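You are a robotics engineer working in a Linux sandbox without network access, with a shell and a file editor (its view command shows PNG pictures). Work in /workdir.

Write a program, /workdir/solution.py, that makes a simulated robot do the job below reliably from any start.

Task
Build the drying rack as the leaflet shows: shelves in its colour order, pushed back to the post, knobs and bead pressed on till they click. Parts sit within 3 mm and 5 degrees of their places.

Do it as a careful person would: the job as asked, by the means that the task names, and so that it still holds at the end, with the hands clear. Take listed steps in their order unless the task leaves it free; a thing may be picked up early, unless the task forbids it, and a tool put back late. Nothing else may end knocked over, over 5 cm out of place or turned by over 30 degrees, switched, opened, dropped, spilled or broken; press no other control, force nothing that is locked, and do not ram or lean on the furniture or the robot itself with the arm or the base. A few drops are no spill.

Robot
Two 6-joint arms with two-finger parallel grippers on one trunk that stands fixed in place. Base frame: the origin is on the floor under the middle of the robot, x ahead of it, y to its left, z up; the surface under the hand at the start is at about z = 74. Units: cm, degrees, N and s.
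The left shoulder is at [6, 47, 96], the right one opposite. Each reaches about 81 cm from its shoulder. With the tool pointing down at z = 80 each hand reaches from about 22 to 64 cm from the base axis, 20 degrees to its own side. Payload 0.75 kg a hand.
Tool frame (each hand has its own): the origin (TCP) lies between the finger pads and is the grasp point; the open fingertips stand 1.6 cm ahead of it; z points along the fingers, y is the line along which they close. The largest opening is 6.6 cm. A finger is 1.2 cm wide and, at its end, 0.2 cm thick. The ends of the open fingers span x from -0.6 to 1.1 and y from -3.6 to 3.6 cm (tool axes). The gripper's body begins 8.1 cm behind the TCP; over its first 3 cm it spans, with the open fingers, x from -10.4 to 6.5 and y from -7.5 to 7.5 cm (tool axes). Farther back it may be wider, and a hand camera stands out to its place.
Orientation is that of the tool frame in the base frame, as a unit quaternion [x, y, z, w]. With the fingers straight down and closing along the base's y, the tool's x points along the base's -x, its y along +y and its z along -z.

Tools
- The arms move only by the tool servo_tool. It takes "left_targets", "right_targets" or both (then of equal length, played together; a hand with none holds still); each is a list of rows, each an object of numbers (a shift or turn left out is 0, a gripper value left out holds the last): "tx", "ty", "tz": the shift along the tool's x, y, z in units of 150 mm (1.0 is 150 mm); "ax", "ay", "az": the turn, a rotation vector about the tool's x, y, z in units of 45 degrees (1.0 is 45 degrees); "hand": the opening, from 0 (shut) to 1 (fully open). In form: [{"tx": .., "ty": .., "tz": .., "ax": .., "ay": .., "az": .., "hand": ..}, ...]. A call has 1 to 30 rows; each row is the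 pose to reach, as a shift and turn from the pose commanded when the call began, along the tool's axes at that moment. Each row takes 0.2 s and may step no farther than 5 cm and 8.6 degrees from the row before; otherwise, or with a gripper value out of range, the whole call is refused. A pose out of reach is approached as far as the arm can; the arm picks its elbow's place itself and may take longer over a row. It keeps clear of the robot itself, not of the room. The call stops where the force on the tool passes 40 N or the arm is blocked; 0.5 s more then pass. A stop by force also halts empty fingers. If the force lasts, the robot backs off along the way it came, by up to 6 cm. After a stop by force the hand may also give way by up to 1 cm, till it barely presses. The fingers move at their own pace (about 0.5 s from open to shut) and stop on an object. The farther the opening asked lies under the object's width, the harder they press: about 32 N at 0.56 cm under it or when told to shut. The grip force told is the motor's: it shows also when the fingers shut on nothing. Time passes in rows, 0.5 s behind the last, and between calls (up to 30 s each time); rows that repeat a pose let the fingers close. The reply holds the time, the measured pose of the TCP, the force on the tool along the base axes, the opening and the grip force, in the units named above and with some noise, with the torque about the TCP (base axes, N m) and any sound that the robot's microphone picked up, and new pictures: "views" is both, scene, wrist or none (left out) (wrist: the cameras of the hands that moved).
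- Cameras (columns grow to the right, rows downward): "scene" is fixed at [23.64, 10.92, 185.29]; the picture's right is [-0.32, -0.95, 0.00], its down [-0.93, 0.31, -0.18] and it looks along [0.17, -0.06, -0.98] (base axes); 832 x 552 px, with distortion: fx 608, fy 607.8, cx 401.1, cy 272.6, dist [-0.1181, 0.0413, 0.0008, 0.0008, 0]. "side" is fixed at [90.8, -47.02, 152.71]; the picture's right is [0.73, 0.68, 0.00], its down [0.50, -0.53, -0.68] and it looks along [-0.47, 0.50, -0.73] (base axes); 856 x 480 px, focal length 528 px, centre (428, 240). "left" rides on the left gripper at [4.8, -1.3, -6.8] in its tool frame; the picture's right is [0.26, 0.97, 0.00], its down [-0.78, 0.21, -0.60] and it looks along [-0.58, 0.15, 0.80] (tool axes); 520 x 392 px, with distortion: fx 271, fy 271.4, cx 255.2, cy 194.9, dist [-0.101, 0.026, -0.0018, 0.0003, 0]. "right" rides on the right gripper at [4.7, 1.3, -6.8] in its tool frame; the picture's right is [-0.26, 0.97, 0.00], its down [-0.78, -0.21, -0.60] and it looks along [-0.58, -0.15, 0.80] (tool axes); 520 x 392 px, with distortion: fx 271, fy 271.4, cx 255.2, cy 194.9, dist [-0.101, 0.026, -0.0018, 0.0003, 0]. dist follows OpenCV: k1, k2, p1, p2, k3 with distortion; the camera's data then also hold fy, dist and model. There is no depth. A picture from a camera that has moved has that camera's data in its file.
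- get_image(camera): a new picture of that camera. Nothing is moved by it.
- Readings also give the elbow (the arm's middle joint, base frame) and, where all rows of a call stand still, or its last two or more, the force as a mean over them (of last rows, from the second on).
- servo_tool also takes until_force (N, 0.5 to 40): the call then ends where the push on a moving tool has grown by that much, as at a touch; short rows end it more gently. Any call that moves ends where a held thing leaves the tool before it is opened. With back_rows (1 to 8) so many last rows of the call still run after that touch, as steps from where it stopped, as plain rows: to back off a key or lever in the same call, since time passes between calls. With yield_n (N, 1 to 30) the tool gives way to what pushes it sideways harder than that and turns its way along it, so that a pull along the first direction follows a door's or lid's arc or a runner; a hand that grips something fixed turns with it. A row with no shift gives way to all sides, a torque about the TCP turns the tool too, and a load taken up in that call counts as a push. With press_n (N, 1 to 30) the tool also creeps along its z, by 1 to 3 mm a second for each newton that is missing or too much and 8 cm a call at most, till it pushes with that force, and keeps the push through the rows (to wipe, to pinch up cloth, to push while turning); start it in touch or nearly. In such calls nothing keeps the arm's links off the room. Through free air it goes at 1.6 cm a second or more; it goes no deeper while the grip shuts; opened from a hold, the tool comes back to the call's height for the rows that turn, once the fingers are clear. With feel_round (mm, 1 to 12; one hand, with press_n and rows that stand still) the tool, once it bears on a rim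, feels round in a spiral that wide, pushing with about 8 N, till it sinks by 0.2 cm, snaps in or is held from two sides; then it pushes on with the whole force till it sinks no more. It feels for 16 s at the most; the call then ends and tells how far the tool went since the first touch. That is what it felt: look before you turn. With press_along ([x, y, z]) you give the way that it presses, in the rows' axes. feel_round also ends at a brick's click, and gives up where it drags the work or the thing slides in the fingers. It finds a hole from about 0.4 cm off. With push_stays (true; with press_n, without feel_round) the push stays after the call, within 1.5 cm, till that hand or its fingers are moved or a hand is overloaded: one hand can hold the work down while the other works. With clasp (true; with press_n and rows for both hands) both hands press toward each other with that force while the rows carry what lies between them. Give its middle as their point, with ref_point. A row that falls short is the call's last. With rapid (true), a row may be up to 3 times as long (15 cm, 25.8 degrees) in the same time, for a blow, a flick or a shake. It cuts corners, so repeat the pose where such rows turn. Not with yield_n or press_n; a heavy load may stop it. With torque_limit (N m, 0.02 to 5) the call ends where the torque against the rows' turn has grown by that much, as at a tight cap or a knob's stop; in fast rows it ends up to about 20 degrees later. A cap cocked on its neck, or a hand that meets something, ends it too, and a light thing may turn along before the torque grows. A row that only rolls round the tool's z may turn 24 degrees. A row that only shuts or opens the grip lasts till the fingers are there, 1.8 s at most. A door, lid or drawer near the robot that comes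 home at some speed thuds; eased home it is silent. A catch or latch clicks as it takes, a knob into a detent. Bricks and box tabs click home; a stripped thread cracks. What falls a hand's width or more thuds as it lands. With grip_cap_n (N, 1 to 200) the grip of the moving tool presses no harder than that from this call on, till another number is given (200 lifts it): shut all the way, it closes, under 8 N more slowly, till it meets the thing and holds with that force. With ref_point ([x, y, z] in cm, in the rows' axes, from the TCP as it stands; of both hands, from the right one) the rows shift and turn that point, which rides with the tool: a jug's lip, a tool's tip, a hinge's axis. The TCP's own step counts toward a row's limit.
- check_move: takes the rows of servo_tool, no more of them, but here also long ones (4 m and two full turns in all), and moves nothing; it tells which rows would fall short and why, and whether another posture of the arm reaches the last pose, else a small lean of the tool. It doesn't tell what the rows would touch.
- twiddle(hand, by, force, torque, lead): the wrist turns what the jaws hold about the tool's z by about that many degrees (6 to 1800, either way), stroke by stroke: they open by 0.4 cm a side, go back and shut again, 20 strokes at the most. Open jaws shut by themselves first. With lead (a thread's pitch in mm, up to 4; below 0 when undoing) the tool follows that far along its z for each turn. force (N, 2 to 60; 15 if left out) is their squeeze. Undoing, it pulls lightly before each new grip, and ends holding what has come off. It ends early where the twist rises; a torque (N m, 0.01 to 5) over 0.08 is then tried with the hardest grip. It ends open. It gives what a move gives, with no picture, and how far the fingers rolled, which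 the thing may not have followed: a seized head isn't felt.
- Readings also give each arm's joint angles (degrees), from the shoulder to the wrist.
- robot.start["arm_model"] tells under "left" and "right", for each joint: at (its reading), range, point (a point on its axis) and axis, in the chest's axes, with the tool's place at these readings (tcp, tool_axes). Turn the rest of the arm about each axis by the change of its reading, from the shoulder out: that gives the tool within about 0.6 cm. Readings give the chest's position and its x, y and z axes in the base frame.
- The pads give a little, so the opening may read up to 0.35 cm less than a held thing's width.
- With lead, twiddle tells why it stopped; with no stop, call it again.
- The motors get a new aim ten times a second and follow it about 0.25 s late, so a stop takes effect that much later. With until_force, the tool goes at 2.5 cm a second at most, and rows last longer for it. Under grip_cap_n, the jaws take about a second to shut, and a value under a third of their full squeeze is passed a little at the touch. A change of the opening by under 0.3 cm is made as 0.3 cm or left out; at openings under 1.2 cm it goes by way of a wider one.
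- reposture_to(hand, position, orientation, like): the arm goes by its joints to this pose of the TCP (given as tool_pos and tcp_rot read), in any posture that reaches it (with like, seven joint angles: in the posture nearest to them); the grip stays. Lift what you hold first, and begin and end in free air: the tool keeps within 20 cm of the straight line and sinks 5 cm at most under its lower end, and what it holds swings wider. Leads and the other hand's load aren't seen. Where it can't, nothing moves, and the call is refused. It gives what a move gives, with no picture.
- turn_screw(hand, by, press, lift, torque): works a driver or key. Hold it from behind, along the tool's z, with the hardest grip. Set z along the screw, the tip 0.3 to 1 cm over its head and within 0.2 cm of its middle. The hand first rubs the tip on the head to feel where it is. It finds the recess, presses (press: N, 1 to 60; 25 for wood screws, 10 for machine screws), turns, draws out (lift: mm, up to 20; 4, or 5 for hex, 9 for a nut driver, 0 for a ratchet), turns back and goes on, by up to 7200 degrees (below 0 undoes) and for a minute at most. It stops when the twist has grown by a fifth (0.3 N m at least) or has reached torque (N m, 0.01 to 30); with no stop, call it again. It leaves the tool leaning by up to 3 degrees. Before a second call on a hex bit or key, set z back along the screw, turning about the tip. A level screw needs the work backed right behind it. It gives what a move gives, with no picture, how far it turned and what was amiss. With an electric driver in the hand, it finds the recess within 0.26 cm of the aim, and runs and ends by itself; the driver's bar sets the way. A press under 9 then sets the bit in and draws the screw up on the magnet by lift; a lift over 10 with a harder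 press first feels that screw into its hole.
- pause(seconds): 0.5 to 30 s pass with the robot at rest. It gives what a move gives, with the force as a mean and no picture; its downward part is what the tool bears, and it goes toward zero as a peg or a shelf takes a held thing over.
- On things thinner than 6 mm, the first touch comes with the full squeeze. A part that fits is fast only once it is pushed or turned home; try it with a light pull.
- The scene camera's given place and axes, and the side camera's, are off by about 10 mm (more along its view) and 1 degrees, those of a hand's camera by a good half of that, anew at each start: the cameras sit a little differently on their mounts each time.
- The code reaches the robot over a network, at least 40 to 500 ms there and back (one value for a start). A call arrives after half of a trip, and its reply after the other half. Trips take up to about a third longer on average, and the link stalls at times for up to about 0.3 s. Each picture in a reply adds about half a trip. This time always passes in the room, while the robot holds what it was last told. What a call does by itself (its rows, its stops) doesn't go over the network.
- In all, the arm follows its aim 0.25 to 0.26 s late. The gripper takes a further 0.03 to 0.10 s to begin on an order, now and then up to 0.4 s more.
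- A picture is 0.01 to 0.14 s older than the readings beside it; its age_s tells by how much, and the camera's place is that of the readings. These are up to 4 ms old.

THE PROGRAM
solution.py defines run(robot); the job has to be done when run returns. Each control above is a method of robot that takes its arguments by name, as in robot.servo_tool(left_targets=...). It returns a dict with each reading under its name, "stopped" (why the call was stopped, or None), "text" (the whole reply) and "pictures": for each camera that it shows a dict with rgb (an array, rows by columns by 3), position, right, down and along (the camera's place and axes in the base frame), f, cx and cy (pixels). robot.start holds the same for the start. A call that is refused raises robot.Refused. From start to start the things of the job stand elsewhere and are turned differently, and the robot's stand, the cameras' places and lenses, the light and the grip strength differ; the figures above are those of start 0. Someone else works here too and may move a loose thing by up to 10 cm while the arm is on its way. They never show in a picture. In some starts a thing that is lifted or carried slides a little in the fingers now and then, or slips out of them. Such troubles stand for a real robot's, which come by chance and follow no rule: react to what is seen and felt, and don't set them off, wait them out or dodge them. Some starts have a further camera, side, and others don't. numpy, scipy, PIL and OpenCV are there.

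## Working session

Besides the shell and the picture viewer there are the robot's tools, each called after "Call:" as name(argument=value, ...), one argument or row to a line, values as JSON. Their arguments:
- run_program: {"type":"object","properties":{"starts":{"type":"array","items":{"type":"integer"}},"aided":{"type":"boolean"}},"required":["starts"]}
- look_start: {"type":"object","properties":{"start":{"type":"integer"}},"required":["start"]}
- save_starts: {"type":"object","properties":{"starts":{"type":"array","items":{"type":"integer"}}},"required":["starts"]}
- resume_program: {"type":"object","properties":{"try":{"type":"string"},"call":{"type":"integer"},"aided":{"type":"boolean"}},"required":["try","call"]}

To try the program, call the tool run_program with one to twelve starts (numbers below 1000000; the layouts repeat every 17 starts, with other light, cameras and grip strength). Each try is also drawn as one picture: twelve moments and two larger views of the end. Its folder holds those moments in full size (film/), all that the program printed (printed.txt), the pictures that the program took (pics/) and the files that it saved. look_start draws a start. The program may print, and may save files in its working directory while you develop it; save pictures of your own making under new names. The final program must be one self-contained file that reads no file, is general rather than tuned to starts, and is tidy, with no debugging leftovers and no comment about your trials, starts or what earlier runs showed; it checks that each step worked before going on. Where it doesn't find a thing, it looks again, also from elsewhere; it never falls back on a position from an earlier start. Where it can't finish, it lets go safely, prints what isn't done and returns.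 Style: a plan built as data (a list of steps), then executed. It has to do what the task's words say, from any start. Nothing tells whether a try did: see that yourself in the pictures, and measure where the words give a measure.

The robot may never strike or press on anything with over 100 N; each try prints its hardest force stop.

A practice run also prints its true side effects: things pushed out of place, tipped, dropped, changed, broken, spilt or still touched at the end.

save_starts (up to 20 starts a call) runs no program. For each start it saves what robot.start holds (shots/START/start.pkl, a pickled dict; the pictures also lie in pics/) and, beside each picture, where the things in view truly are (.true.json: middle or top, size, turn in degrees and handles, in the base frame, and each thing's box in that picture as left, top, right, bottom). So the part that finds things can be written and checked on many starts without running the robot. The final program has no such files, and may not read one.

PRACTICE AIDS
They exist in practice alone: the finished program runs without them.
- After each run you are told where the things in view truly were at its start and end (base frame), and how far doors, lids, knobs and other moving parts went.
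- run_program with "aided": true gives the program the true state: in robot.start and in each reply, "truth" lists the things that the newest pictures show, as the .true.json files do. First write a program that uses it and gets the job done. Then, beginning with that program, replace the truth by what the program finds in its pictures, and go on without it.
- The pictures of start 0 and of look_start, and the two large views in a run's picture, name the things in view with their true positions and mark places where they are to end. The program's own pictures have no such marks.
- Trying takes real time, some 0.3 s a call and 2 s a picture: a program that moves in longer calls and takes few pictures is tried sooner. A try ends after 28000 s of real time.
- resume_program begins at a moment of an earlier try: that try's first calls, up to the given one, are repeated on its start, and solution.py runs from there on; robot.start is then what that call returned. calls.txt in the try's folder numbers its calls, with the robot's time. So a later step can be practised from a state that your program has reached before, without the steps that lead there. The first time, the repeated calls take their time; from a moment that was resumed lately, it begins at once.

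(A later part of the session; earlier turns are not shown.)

```bash
cd /workdir; cat src/f_belief.py src/g_space.py src/h_arms.py
```

```text
# ------------------------------------------------------------ what is where


def spread(cm, degrees):
    """Covariance of a pose from its standard deviations, each one number or three."""
    return np.diag(np.r_[np.ones(3) * cm, np.ones(3) * degrees * DEG] ** 2)


def twice(R):
    return np.kron(np.eye(2), R)


def lever(arm):
    """How the nudge of a frame shows at a point that rides with it, so far from its origin."""
    L = np.eye(6)
    L[:3, 3:] = -skew(arm)
    return L


class Belief:
    """A Kalman filter over the errors of both arms and the poses of cameras and things.

    Each camera and thing is a frame whose pose is kept relative to its parent: the room (None),
    a hand or another thing.
    """

    JOINT_ERRORS = np.array([1.0, 1.3, 1.5, 1.8, 2.0, 1.8, 0.4]) * DEG
    BUILD_ERRORS = np.r_[[0.1] * 3, [0.3 * DEG] * 2, [0.2] * 3]
    DRIFT = np.r_[[0.06] * 3, [0.17 * DEG] * 3]

    def __init__(self):
        self.cov = np.zeros((0, 0))
        self.slots, self.local, self.parent, self.errors, self.joints = {}, {}, {}, {}, {}
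        for hand in SIDE:
            sigma = np.r_[self.JOINT_ERRORS, self.BUILD_ERRORS, self.DRIFT]
            self.errors[hand] = np.zeros(len(sigma))
            self.reserve(hand, np.diag(sigma ** 2))

    def reserve(self, name, cov):
        if name not in self.slots:
            self.slots[name] = slice(len(self.cov), len(self.cov) + len(cov))
            self.cov = np.pad(self.cov, (0, len(cov)))
        slot = self.slots[name]
        self.cov[slot], self.cov[:, slot] = 0, 0
        self.cov[slot, slot] = cov

    def put(self, name, T, cov, parent=None):
        self.reserve(name, cov)
        self.local[name], self.parent[name] = T, parent

    def loosen(self, name, cov):
        """Allow for the thing having moved; cov is along its parent's axes."""
        self.cov[self.slots[name], self.slots[name]] += cov

    def arm_moved(self, hand, q):
        """Take new joint readings; what the model of the errors leaves out fades with the way gone."""
        if hand in self.joints:
            kept = math.exp(-(norm((q - self.joints[hand]) * [1.5, 1.5, 1, 0.6, 0.8, 0.5]) / 0.9))
            stop = self.slots[hand].stop
            drift = slice(stop - 6, stop)
            self.errors[hand][-6:] *= kept
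            self.cov[drift] *= kept
            self.cov[:, drift] *= kept
            self.cov[drift, drift] += np.diag(self.DRIFT ** 2) * (1 - kept * kept)
        self.joints[hand] = q

    def error_terms(self, hand, q):
        """How the errors turn the joints, and how the rest of them nudge the tool."""
        by_joint = np.c_[np.eye(6), np.eye(6)[2] * (math.sin(q[1] + q[2]) * 2 - 1.5)]
        T, rest = forward(hand, q), np.zeros((6, 14))
        rest[:3, :3], rest[3:, 3:5], rest[:3, 5:8], rest[:, 8:] = T[:3, :3], T[:3, :2], np.eye(3), np.eye(6)
        return by_joint, rest

    def reading_for(self, hand, T, near):
        """The joint readings at which the tool truly is at T."""
        by_joint, rest = self.error_terms(hand, near)
        errors = self.errors[hand]
        q = inverse(hand, nudge(T, -rest @ errors[7:]), near)
        return (near if q is None else q) - by_joint @ errors[:7]

    def world(self, name):
        """The pose of a frame in the room, and its change with each number of the filter."""
        J = np.zeros((6, len(self.cov)))
        if name is None:
            return np.eye(4), J
        if name in SIDE:
            by_joint, rest = self.error_terms(name, self.joints[name])
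            q = self.joints[name] + by_joint @ self.errors[name][:7]
            J[:, self.slots[name]] = np.c_[jacobian(name, q) @ by_joint, rest]
            return nudge(forward(name, q), rest @ self.errors[name][7:]), J
        P, J = self.world(self.parent[name])
        T = P @ self.local[name]
        J = lever(T[:3, 3] - P[:3, 3]) @ J
        J[:, self.slots[name]] += twice(P[:3, :3])
        return T, J

    def relative(self, origin, name):
        (A, JA), (B, JB) = self.world(origin), self.world(name)
        return inv(A) @ B, twice(A[:3, :3].T) @ (JB - lever(B[:3, 3] - A[:3, 3]) @ JA)

    def pose(self, name, origin=None):
        return self.relative(origin, name)[0]

    def doubt(self, name, origin=None):
        J = self.relative(origin, name)[1]
        return J @ self.cov @ J.T

    def attach(self, name, parent):
        """From now on the thing rides with another parent."""
        T, J = self.relative(parent, name)
        change = np.eye(len(self.cov))
        change[self.slots[name]] = J
        self.cov = change @ self.cov @ change.T
        self.local[name], self.parent[name] = T, parent

    def learn(self, origin, name, information, pull):
        """Take a measurement of a relative pose: pull is its information times its offset from the belief."""
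        J = self.relative(origin, name)[1]
        gain = self.cov @ J.T @ np.linalg.inv(np.eye(6) + information @ J @ self.cov @ J.T)
        self.cov -= gain @ information @ J @ self.cov
        self.cov = (self.cov + self.cov.T) / 2
        change = gain @ pull
        for key, slot in self.slots.items():
            if key in SIDE:
                self.errors[key] += change[slot]
            else:
                self.local[key] = nudge(self.local[key], change[slot])

    def assume(self, origin, name, T, cov):
        """Take it that the thing lies at T, as nearly as cov tells."""
        information = np.linalg.inv(cov)
        self.learn(origin, name, information, information @ offset(self.pose(name, origin), T))

    def holder(self, name):
        """The hand that the thing rides with, if any."""
        while name is not None and name not in SIDE:
            name = self.parent[name]
        return name
# ------------------------------------------------------- room for the arms

PLATFORM = 83.6
FURNITURE = Boxes.join([Boxes.of((18, 110, -90, 90, 60, TABLE)),
                        Boxes.of((-40, 18, -75, 75, 60, PLATFORM), margin=0.5),
                        Boxes.of((-22, -8, -6, 6, 83, 190), margin=1.0)])
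POSTURE_LOW = np.array([-120, -70, 22, -168, 10, -171]) * DEG
POSTURE_HIGH = np.array([120, 67, 168, 168, 120, 171]) * DEG
SAFE_GAP = 2.0


def posture(hand, T, near=None):
    """Joint angles for a tool pose, if they keep well within the joints' ranges."""
    q = inverse(hand, T, near)
    return q if q is not None and (q > POSTURE_LOW).all() and (q < POSTURE_HIGH).all() else None


def strain(q):
    """How awkward a posture is: nearly stretched, near a limit or with the wrist nearly straight."""
    slack = np.minimum(q - POSTURE_LOW, POSTURE_HIGH - q) / (np.array([20, 12, 28, 60, 25, 15]) * DEG)
    return float(np.sum(np.maximum(1 - slack, 0) ** 2 * [1, 1, 3, 1, 2, 1.5]) + 0.15 * q[3] ** 2)


def line_postures(hand, poses, near=None):
    """The postures for tool poses that follow one another, or None if one cannot be had."""
    found = []
    for T in poses:
        near = posture(hand, T, near)
        if near is None:
            return None
        found.append(near)
    return found


def arm_boxes(hand, q, opening):
    T = forward(hand, q)
    return Boxes.join([finger_boxes(opening).at(T), HAND_BODY.at(T), link_boxes(hand, [q])])


class Space:
    """What one arm has to keep clear of.

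    The fingers may touch the things in touch; load is what rides with the tool, as boxes in its frame.
    """

    def __init__(self, hand, opening, obstacles, touch=(), load=None):
        self.hand, self.fingers, self.load = hand, finger_boxes(opening), load
        self.obstacles = Boxes.join(obstacles)
        self.all = Boxes.join([self.obstacles, *touch])

    def room(self, postures):
        """For each posture, how much room is left."""
        poses = np.array([forward(self.hand, q) for q in postures])
        sets = [(self.fingers.at(poses), self.obstacles), (HAND_BODY.at(poses), self.all),
                (link_boxes(self.hand, postures), self.all)]
        if self.load is not None:
            sets.append((self.load.at(poses), self.all))
        return np.min([boxes.room(others).reshape(len(poses), -1).min(1) for boxes, others in sets], axis=0)

    def allows(self, poses, gap=0.0, near=None):
        postures = line_postures(self.hand, poses, near)
        return postures is not None and self.room(postures).min() >= gap

    def route(self, start, goal):
        """Postures from start to goal, such that the straight joint moves between them are clear."""
        rng = np.random.default_rng(0)
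        nodes = [start, goal] + [q for end in (start, goal) for q in self.ways_out(end)]
        ends = np.minimum(self.room([start, goal]), SAFE_GAP) - 0.15

        def clear(i, j):
            size = joint_way(nodes[i], nodes[j])
            t = np.linspace(0, 1, int(size / 2.0) + 3)
            need = np.full(len(t), SAFE_GAP)
            for node, way in ((i, t), (j, 1 - t)):
                if node < 2:
                    need = np.minimum(need, ends[node] + 0.12 * size * way)
            return (self.room([nodes[i] + (nodes[j] - nodes[i]) * k for k in t]) >= need).all()

        for _ in range(4):
            nodes[2:] = [q for q, room in zip(nodes[2:], self.room(nodes[2:])) if room >= SAFE_GAP]
            path = shortest_path(nodes, lambda a, b: joint_way(a, b) + 8, clear)
            if path:
                return path
            for _ in range(16):
                q = start + (goal - start) * rng.uniform() + rng.normal(size=6) * [0.4, 0.3, 0.3, 0.3, 0.3, 0.5]
                nodes.append(np.clip(q - [0, 0.3, 0, 0, 0, 0], POSTURE_LOW, POSTURE_HIGH))
        return None

    def ways_out(self, q):
        """Postures above, behind and nearer to the shoulder than the given one."""
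        T = forward(self.hand, q)
        inward = unit((shoulder(self.hand) - T[:3, 3]) * [1, 1, 0])
        steps = [EZ * 4, EZ * 10, EZ * 18 + inward * 5, -T[:3, 2] * 6, inward * 8 + EZ * 3, inward * 16 + EZ * 12]
        found = [posture(self.hand, moved(T, d), q) for d in steps]
        raised = [np.clip(q + np.array([0, -a, a * b, 0, a * (1 - b), 0]) * DEG, POSTURE_LOW, POSTURE_HIGH)
                  for a, b in ((18, 0), (40, 0.4))]
        return [p for p in found if p is not None] + raised


def joint_way(a, b):
    """About how far the hand goes between two postures."""
    return norm((a - b) * [50, 50, 42, 22, 24, 15])


def shortest_path(nodes, length, clear):
    """The shortest chain of nodes from the first to the second whose links are clear, tested as needed."""
    lengths = np.array([[length(a, b) for a in nodes] for b in nodes])
    tested = set()
    while True:
        far, before = dijkstra(lengths, indices=0, return_predecessors=True)
        if not np.isfinite(far[1]):
            return None
        path = [1]
        while path[0]:
            path.insert(0, before[path[0]])
        for i, j in zip(path, path[1:]):
            if (i, j) not in tested:
                tested.add((i, j))
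                if not clear(i, j):
                    lengths[i, j] = lengths[j, i] = np.inf
                    break
        else:
            return [nodes[i] for i in path]
# ------------------------------------------------------------ moving the arms

STIFFNESS = np.array([130.0, 210.0, 220.0, 80.0, 120.0, 20.0]) * 100
PLAY = np.array([0.11, 1.05, 0.33, 0.12, 0.14, 0.14]) * DEG
JITTER = np.array([0.06, 0.08, 0.12, 0.11, 0.14, 0.14]) * DEG
FINGERTIP = np.array([0.38, 0, TIP])


class Trouble(Exception):
    """A step did not go as it should; it may be tried again."""


class Lead:
    """How far one arm's command is ahead of its joints.

    Friction holds a joint until the command leads it by its play. Lead and play are learnt from each free move.
    """

    def __init__(self):
        self.now, self.play = np.zeros(6), PLAY.copy()
        self.cov = np.zeros((6, 2, 2))
        self.cov[:, 1, 1] = (0.2 * PLAY) ** 2
        self.forget()

    def forget(self):
        self.now = np.zeros(6)
        self.cov[:, 0, 0], self.cov[:, 0, 1], self.cov[:, 1, 0] = (0.7 * DEG) ** 2, 0, 0

    def commands(self, q, targets, take_up):
        """The commands that take the joints through the targets, and the way each joint goes last."""
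        lead, way, commands = self.now.copy(), np.zeros(6), []
        for target in targets:
            moves = np.abs(target - q) > 0.012 * DEG
            way = np.where(moves, np.sign(target - q), way)
            before, lead = lead, np.where(moves, way * self.play, lead)
            if take_up and not commands and abs(lead[1] - before[1]) > 0.8 * DEG:
                commands.append(q + before + 0.85 * (lead - before))
            q = np.where(moves, target, q)
            commands.append(q + lead)
        return commands, way

    def learn(self, way, travel):
        self.cov[:, 0, 0] += (0.02 * DEG) ** 2 + (0.008 * norm(travel)) ** 2
        self.cov[:, 1, 1] += (min(0.1 * norm(travel), 0.12) * PLAY) ** 2
        for j in np.flatnonzero(way):
            row = np.array([1.0, -way[j]])
            gain = self.cov[j] @ row / (row @ self.cov[j] @ row + JITTER[j] ** 2 * (1 + 20 * norm(travel)))
            change = gain * (way[j] * self.play[j] - self.now[j])
            self.cov[j] -= np.outer(gain, row @ self.cov[j])
            self.now[j] += change[0]
            self.play[j] = np.clip(self.play[j] + change[1], 0.5 * PLAY[j], 1.6 * PLAY[j])


class Arms:
    """Both arms, told where the tool is truly to be."""

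    def __init__(self, robot, belief):
        self.robot, self.belief = robot, belief
        self.lead = {hand: Lead() for hand in SIDE}
        self.opening = {}
        self.read(robot.start)

    def read(self, reply):
        self.reply = reply
        for hand in SIDE:
            self.read_tool(hand, tool_of(reply, hand), joints_of(reply, hand))
            self.opening[hand] = reply[hand + "_grip_width"]
        return reply

    def read_tool(self, hand, T, rough):
        q = inverse(hand, T, rough)
        q = rough if q is None or np.abs(q - rough).max() > 1.5 * DEG else q
        if hand in self.belief.joints:
            self.lead[hand].now -= q - self.belief.joints[hand]
        self.belief.arm_moved(hand, q)

    def tool(self, hand):
        return self.belief.pose(hand)

    def posture(self, hand):
        q = inverse(hand, self.tool(hand), self.belief.joints[hand])
        return self.belief.joints[hand] if q is None else q

    def play(self, targets, openings=None, free=True, hold=1):
        """Take the joints of one or both arms through target readings in one call, then hold for some rows."""
        arguments, rapid, ways = {}, False, {}
        before = dict(self.belief.joints)
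        for hand, path in targets.items():
            lead = self.lead[hand]
            commands, ways[hand] = lead.commands(before[hand], path, len(targets) == 1)
            commands += commands[-1:] * hold
            poses = [forward(hand, q) for q in [before[hand] + lead.now] + commands]
            rapid |= any(cm > 4.9 or angle > 8.4 * DEG for cm, angle in map(gap, poses, poses[1:]))
            steps = [inv(poses[0]) @ T for T in poses[1:]]
            rows = [dict(zip(("tx", "ty", "tz", "ax", "ay", "az"), map(float, np.r_[D[:3, 3] / 15, w / (45 * DEG)])))
                    for D, w in zip(steps, unwrapped_turns(steps))]
            if openings and openings.get(hand) is not None:
                rows[0]["hand"] = float(np.clip(openings[hand] / OPEN, 0, 1))
            arguments[hand + "_targets"] = rows
            lead.now = commands[-1] - before[hand]
        if rapid:
            arguments["rapid"] = True
        reply = self.read(self.robot.servo_tool(**arguments))
        for hand in targets:
            if reply["stopped"] or any(key.startswith(hand) and "reach" in key for key in reply):
                self.lead[hand].forget()
            elif free:
                self.lead[hand].learn(ways[hand], np.abs(self.belief.joints[hand] - before[hand]))
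        if reply["stopped"]:
            raise Trouble("the move was stopped: " + str(reply["stopped"]))
        return reply

    def readings(self, hand, poses, point=None):
        """The joint readings for tool poses.

        If only a point of the tool has to be exact, the tool rather leans a little than turn the shoulder back.
        """
        near, found, way = self.belief.joints[hand], [], np.sign(self.lead[hand].now[1])
        for T in poses:
            q = self.belief.reading_for(hand, T, near)
            back = (near[1] - q[1]) * way
            if point is not None and 0 < back < 0.7 * DEG:
                J = np.diag([1, 1, 1, 4, 4, 4]) @ lever(T[:3, :3] @ point) @ jacobian(hand, q)
                change = np.linalg.lstsq(np.delete(J, 1, 1), -J[:, 1] * back * way, rcond=None)[0]
                q = q + np.insert(change, 1, back * way)
            elif back > 0:
                way = -way
            near = q
            found.append(q)
        return found

    def follow(self, hand, postures, opening=None, pace=1.0):
        """Go through postures by straight joint moves, easing into and out of each."""
        path = []
        for a, b in zip(postures, postures[1:]):
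            poses = [forward(hand, a + (b - a) * k) for k in np.linspace(0, 1, 7)]
            cm, angle = 6 * np.max(list(map(gap, poses, poses[1:])), axis=0)
            count = int(max(cm / 5.0, angle / (11 * DEG), np.abs(b - a).max() / (12 * DEG)) / pace) + 2
            t = np.arange(1, count + 1) / count
            path += [a + (b - a) * k for k in t - 0.08 * np.sin(2 * np.pi * t)]
        path = [self.belief.reading_for(hand, forward(hand, q), q) for q in path]
        self.run(hand, path, opening, hold=2)

    def run(self, hand, path, opening=None, free=True, hold=1):
        """Play target readings, in as many calls as they need."""
        parts = np.array_split(np.array(path), (len(path) - 1) // 27 + 1)
        for k, part in enumerate(parts):
            last = k == len(parts) - 1
            self.play({hand: list(part)}, {hand: opening}, free and last, hold * last)

    def line(self, hand, goal, step=2.0, opening=None, free=True, point=None):
        """Take the tool straight to a pose, so many cm a row."""
        start = self.tool(hand)
        cm, angle = gap(start, goal)
        count = int(max(cm / step, angle / (6 * DEG))) + 1
        poses = [blend(start, goal, (k + 1) / count) for k in range(count)]
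        self.run(hand, self.readings(hand, poses, point), opening, free)

    def miss(self, hand, goal, point):
        """How far a point that rides with the tool is from where it would be at the goal."""
        return apply(goal, point) - apply(self.tool(hand), point)

    def settle(self, hand, goal, point, way, within, tries=3):
        """Correct the tool in free air until a point that rides with it lies on a line along a way."""
        for _ in range(tries):
            miss = self.miss(hand, goal, point)
            if norm(miss - 0.75 * way * (way @ miss)) < within:
                break
            self.line(hand, moved(goal, way * min(0.1, max(0.0, -way @ miss))), point=point)

    def pressing(self, hand, goal, point, force):
        """Target readings with which a point of the tool presses with a force once the tool is at the goal."""
        q = self.readings(hand, [goal], point)[0]
        arm = goal[:3, :3] @ np.asarray(point, float)
        return q + jacobian(hand, q).T @ np.r_[force, np.cross(arm, force)] / STIFFNESS

    def grip(self, hand, opening):
        """Open or shut the fingers, and tell where they have stopped."""
        row = {"hand": float(np.clip(opening / OPEN, 0, 1))}
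        self.read(self.robot.servo_tool(**{hand + "_targets": [row]}))
        return self.opening[hand]


def unwrapped_turns(steps):
    """Rotation vectors of the steps, each as near as may be to the one before."""
    last = np.zeros(3)
    for D in steps:
        w = rotvec(D[:3, :3])
        other = w * (1 - 2 * np.pi / max(norm(w), 1e-9))
        last = w if norm(w - last) <= norm(other - last) else other
        yield last
```

```bash
cd /workdir; cat src/i_eyes.py src/k_hands.py
```

```text
# ------------------------------------------------------------------- seeing

SURE = 0.5
SHIFTED = spread((0.7, 0.7, 0.15), (2, 2, 7))
SLIPPED = spread(0.5, 7)


class Eyes:
    """Fits the things' shapes to pictures and tells the belief."""

    def __init__(self, robot, belief, arms):
        self.robot, self.belief, self.arms = robot, belief, arms
        self.to_tool = {}
        for camera, picture in robot.start["pictures"].items():
            if camera in SIDE:
                self.to_tool[camera] = inv(camera_pose(picture)) @ tool_of(robot.start, camera)
                mount = find_mount(camera, [(View(picture), arms.opening[camera])])[0]
                belief.put(camera + " camera", mount, spread((0.03, 0.03, 0.06), 0.25), camera)
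            else:
                T = camera_pose(picture)
                axes = twice(T[:3, :3])
                belief.put(camera + " camera", T, axes @ spread((1.0, 1.0, 1.8), 1.0) @ axes.T)

    def picture(self, camera):
        picture = self.robot.get_image(camera=camera)["pictures"][camera]
        if camera in SIDE:
            self.arms.read_tool(camera, camera_pose(picture) @ self.to_tool[camera], self.belief.joints[camera])
        return View(picture)

    def screens(self, camera, name):
        """What may stand between a camera and a thing."""
        belief, found = self.belief, []
        back = inv(belief.pose(camera + " camera"))
        for hand in SIDE:
            if hand == camera:
                found += finger_screens(belief.local[hand + " camera"], self.arms.opening[hand])
            else:
                found.append((arm_boxes(hand, self.arms.posture(hand), self.arms.opening[hand]), back, 0.1))
        return found + [(kind.shape, back @ belief.pose(other), -0.04) for other, kind in KINDS.items()
                        if other != name and other in belief.local and kind is not BOARD_KIND]

    def look(self, camera, *names):
        """Take a picture, and tell which of the things it shows where they are thought to be, or near there."""
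        view = self.picture(camera)
        return {name for name in names if self.see(camera, view, name)}

    def see(self, camera, view, name):
        """True if the thing is found, False if it is missing, None if too little of it can be seen."""
        belief, eye = self.belief, camera + " camera"
        prior, doubt = belief.pose(name, eye), belief.doubt(name, eye)
        axes = twice(belief.pose(belief.parent[name], eye)[:3, :3])
        slack = SLIPPED if belief.holder(name) else SHIFTED
        screens, best = self.screens(camera, name), None
        for cov in (doubt + spread(0.06, 0.5), doubt + axes @ slack @ axes.T):
            match = fit_shape(view, KINDS[name].shape, prior, cov, screens)
            if match is not None and (best is None or match.support > best[0].support + 0.08):
                best = match, cov
            if best is None or best[0].support > SURE + 0.12:
                break
        if best is None:
            return None
        match, cov = best
        information, pull = self.measurement(view, match, prior, cov)
        surprise = pull @ np.linalg.lstsq(information + information @ doubt @ information, pull, rcond=1e-9)[0]
        trace("see", camera, name, view, match, prior, surprise)
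        if match.support < SURE:
            return False
        if surprise > 25:
            belief.loosen(name, slack)
        belief.learn(eye, name, information, pull)
        return True

    @staticmethod
    def measurement(view, match, prior, cov):
        """What a match tells, allowing for edges that a picture shows a little beside the shape's."""
        middle = match.points.mean(0)
        size, far = match.points.std(0).sum() * 0.8, norm(middle)
        blur = (0.012 + 0.25 * far / view.focal[0]) / size
        axes = lever(match.pose[:3, 3] - middle) @ twice(frame((0, 0, 0), middle, EY)[:3, :3])
        across = 0.008 + 0.0006 * far
        noise = axes @ spread((across, across, far * (blur + 0.001)), 0.08 + 0.6 * blur / DEG) @ axes.T
        damp = np.linalg.inv(np.eye(6) + match.information @ noise)
        pull = (match.information + np.linalg.inv(cov)) @ offset(prior, match.pose)
        return damp @ match.information, damp @ pull


def trace(*what):
    pass
# ------------------------------------------------------- taking and carrying

REST = np.array([30, -18, 112, 0, 80, 0]) * DEG
ASIDE = np.array([88, -16, 112, 0, 80, 0]) * DEG
HOVER = 5.5
SPARE = 1.3
LIFT = 3.0


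@dataclass
class Choice:
    """How a thing is to be taken: by which hand and grip, turned how where it lies and where it goes."""
    hand: str
    grip: Grip
    take: np.ndarray
    put: np.ndarray
    cost: float


def backed(T, cm):
    return T @ shift(z=-cm)


class Hands:
    """Moves that any step needs: getting about, looking, taking and letting go."""

    def __init__(self, robot):
        self.belief = Belief()
        self.arms = Arms(robot, self.belief)
        self.eyes = Eyes(robot, self.belief, self.arms)
        self.fixed = [FURNITURE]

    def things(self):
        return [name for name in KINDS if name in self.belief.local]

    def boxes(self, name, origin=None):
        return KINDS[name].boxes.at(self.belief.pose(name, origin))

    def held(self, hand):
        return [name for name in self.things() if self.belief.holder(name) == hand]

    def arm(self, hand):
        return Boxes.join([arm_boxes(hand, self.arms.posture(hand), self.arms.opening[hand])]
                          + [self.boxes(name) for name in self.held(hand)])

    def space(self, hand, opening, touch=(), without=(), more=(), alone=False):
        """What the arm has to keep clear of; alone leaves out the other arm and what either holds."""
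        lying = [n for n in self.things() if not self.belief.holder(n) and n not in (*touch, *without)]
        obstacles = self.fixed + [self.boxes(n) for n in lying] + list(more) + ([] if alone else [self.arm(OTHER[hand])])
        load = [] if alone else [self.boxes(n, hand) for n in self.held(hand)]
        return Space(hand, opening, obstacles, [self.boxes(n) for n in touch], Boxes.join(load) if load else None)

    def go(self, hand, q, opening=None):
        """Take the arm to a posture along a clear route."""
        if q is None:
            raise Trouble("out of the %s arm's reach" % hand)
        start = self.arms.posture(hand)
        if joint_way(start, q) < 0.5 and opening is None:
            return
        width = max(self.arms.opening[hand], opening or 0)
        route = self.space(hand, width).route(start, q)
        if route is None and not self.held(OTHER[hand]) and not self.resting(OTHER[hand]):
            self.rest(OTHER[hand])
            route = self.space(hand, width).route(start, q)
        if route is None:
            raise Trouble("no clear way for the %s arm" % hand)
        self.arms.follow(hand, route, opening, 0.8 if self.held(hand) else 1.2)

    def travel(self, hand, goal, opening=None):
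        self.go(hand, posture(hand, goal), opening)

    def rest(self, hand, where=REST):
        self.go(hand, where * [-SIDE[hand], 1, 1, 1, 1, 1])

    def resting(self, hand):
        return any(joint_way(self.arms.posture(hand), q * [-SIDE[hand], 1, 1, 1, 1, 1]) < 4 for q in (REST, ASIDE))

    def sweep(self, hand, poses, opening):
        """The room that an arm takes up at some tool poses."""
        postures = [posture(hand, T) for T in poses]
        return Boxes.join([arm_boxes(hand, q, opening) for q in postures if q is not None])

    def make_way(self, hand, poses):
        """Put the other arm to rest if it stands where this one is to work."""
        if not self.held(OTHER[hand]) and self.arm(OTHER[hand]).room(self.sweep(hand, poses, OPEN)).min() < 2.5:
            self.rest(OTHER[hand])

    def viewpoints(self, hand, points, far, way=None, avoid=(), screens=()):
        """Postures from which the hand's camera sees the points, the best first; way is the wanted line of sight."""
        points = np.reshape(points, (-1, 3))
        middle, mount = points.mean(0), self.belief.local[hand + " camera"]
        outward = math.atan2(*(middle - shoulder(hand))[1::-1])
        sight = mount[:3, :3] @ unit([0, -0.22, 1])
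        now, found = self.arms.posture(hand), []
        for tilt, swing in [(0, 0)] + [(t, s) for t in (20, 40, 60) for s in (-50, -25, 0, 25, 50)] + [(20, 180)]:
            lean = rot(EZ * (outward + swing * DEG)) @ rot(EY * (180 - tilt) * DEG)
            for roll in range(0, 360, 20):
                R = lean @ about_z(roll * DEG)
                for cm in (far, far * 1.3):
                    q = posture(hand, pose(middle - R @ (mount[:3, 3] + sight * cm), R))
                    if q is not None:
                        off = 0 if way is None else 6 * (1 - R @ sight @ unit(way))
                        found.append((off + 0.5 * strain(q) + joint_way(now, q) / 60 + (cm > far) * 0.4, q))
        found = sorted(found, key=lambda item: item[0])[:160]
        if not found:
            return []
        room = self.space(hand, OPEN, more=avoid).room([q for _, q in found])
        blocks = Boxes.join([self.boxes(n) for n in self.things() if KINDS[n] is not BOARD_KIND
                             and self.belief.holder(n) is None] + list(screens))
        good = []
        for (cost, q), left in zip(found, room):
            if left >= SAFE_GAP:
                T = forward(hand, q)
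                eye = apply(T, mount[:3, 3])
                near = points + unit(eye - points) * 1.3
                hidden = Boxes.join([blocks, finger_boxes(OPEN).at(T)]).hides(eye, near, -0.05)
                seen = apply(inv(T @ mount), points)
                hidden |= (np.abs(seen[:, :2]) > seen[:, 2:] * [0.85, 0.66]).any(1)
                if hidden.mean() < 0.7:
                    good.append((cost + 4 * hidden.mean(), q))
        return [q for _, q in sorted(good, key=lambda item: item[0])]

    def watch(self, hand, points, far=18, way=None, avoid=(), screens=()):
        """Take the hand's camera to where it sees the points; False if there is no such place."""
        for q in self.viewpoints(hand, points, far, way, avoid, screens)[:2]:
            try:
                self.go(hand, q, OPEN)
                return True
            except Trouble as trouble:
                trace("note", str(trouble))
        return False

    def rated(self, hand, lines, space):
        """The cost of each line of tool poses that the arm can follow, by its number."""
        costs, postures = {}, []
        for index, poses in lines.items():
            line = line_postures(hand, poses)
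            if line is not None:
                costs[index] = strain(line[0]) + 0.4 * max(map(strain, line[1:])) + 6 * abs(poses[0][2, 1])
                postures += line
        if not costs:
            return {}
        room = space.room(postures).reshape(len(costs), -1).min(1)
        return {index: cost + 2 * max(0.0, 0.1 - left) for (index, cost), left in zip(costs.items(), room) if left > 0}

    def choose(self, name, path, hands=tuple(SIDE)):
        """The best way to take a thing so that it can be put at path[0], coming by the other poses."""
        kind, now, choices = KINDS[name], self.belief.pose(name), []
        for hand in hands:
            opening = min(OPEN, max(g.width for g in kind.grips) + SPARE)
            here = self.space(hand, opening, touch=[name], alone=True)
            there = self.space(hand, opening, without=[name], alone=True)
            there.all = Boxes.join([there.all, kind.boxes.at(path[0])])
            for grip in kind.grips:
                holds = dict(enumerate(t @ grip.tool for t in kind.turns))
                takes = self.rated(hand, {i: [now @ T, backed(now @ T, HOVER), moved(now @ T, EZ * LIFT)]
                                          for i, T in holds.items() if abs((now @ T)[2, 1]) < 0.5}, here)
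                puts = takes and self.rated(hand, {i: [P @ T for P in path] + [backed(path[0] @ T, HOVER * 0.7)]
                                                   for i, T in holds.items() if abs((path[0] @ T)[2, 1]) < 0.5}, there)
                if puts:
                    i, j = min(takes, key=takes.get), min(puts, key=puts.get)
                    choices.append(Choice(hand, grip, kind.turns[i], kind.turns[j] @ inv(kind.turns[i]),
                                          grip.cost + 0.6 * takes[i] + puts[j]))
        return min(choices, key=lambda choice: choice.cost, default=None)

    def take(self, name, choice):
        """Bring the fingers to a thing, by sight, and shut them on it."""
        hand, arms, width = choice.hand, self.arms, choice.grip.width

        def goal():
            return self.belief.pose(name) @ choice.take @ choice.grip.tool

        self.make_way(hand, [goal(), backed(goal(), HOVER)])
        for _ in range(3):
            before = goal()
            self.travel(hand, backed(before, HOVER), OPEN)
            if not self.eyes.look(hand, name):
                raise Missing(name)
            if gap(before, goal())[0] < 1.2 and gap(before, goal())[1] < 10 * DEG:
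                break
        arms.line(hand, backed(goal(), 3.0), 0.9, min(OPEN, width + self.spare(name)))
        arms.line(hand, backed(goal(), 1.7), 0.7, point=FINGERTIP)
        arms.settle(hand, backed(goal(), 1.6), FINGERTIP, goal()[:3, 2], 0.1)
        arms.line(hand, goal(), 0.6, free=False, point=FINGERTIP)
        trace("miss", "take", arms.miss(hand, goal(), FINGERTIP))
        if norm(arms.miss(hand, goal(), FINGERTIP)) > 0.5:
            arms.line(hand, backed(goal(), HOVER), free=False)
            raise Trouble("the fingers did not get down to the " + name)
        arms.settle(hand, goal(), FINGERTIP, goal()[:3, 2], 0.12, 1)
        found = arms.grip(hand, 0)
        trace("note", "grip %s %.2f for %.2f, force %s" % (name, found, width, arms.reply[hand + "_gripper_force"]))
        if not width - 0.6 < found < width + 0.3:
            arms.grip(hand, width + self.spare(name))
            arms.line(hand, backed(arms.tool(hand), HOVER))
            self.belief.loosen(name, SHIFTED)
            raise Trouble("the fingers did not shut on the %s as they should" % name)
        self.belief.attach(name, hand)
        self.belief.loosen(name, spread((0.03, 0.1, 0.03), (1.0, 0.7, 1.0)))
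        self.centre_in_fingers(name, inv(choice.take @ choice.grip.tool))

    @staticmethod
    def spare(name):
        return 0.55 if name == "base" else SPARE

    def centre_in_fingers(self, name, planned):
        """Shut fingers have the thing midway between them, with its faces along theirs."""
        belief = self.belief
        now = belief.local[name]
        rows = lever(FINGERTIP - now[:3, 3])
        d = rows @ offset(now, planned)
        information = np.diag([0, 1 / 0.03 ** 2, 0, 1 / (0.8 * DEG) ** 2, 0, 1 / (0.8 * DEG) ** 2])
        belief.learn(belief.parent[name], name, rows.T @ information @ rows, rows.T @ information @ d)

    def lift(self, hand, name, cm):
        self.arms.line(hand, moved(self.arms.tool(hand), EZ * cm), 0.8, free=False)

    def let_go(self, hand, name, parent=None, back=HOVER * 0.7):
        """Open the fingers and draw them back."""
        width = self.arms.opening[hand]
        self.belief.attach(name, parent)
        self.belief.loosen(name, spread(0.08, 1.0))
        self.arms.grip(hand, min(OPEN, width + self.spare(name) + 0.1))
        self.arms.line(hand, backed(self.arms.tool(hand), back), 1.0, free=False)


class Missing(Trouble):
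    """A thing is not where it was thought to be."""

    def __init__(self, name):
        super().__init__("the %s is not where it was" % name)
        self.name = name
```

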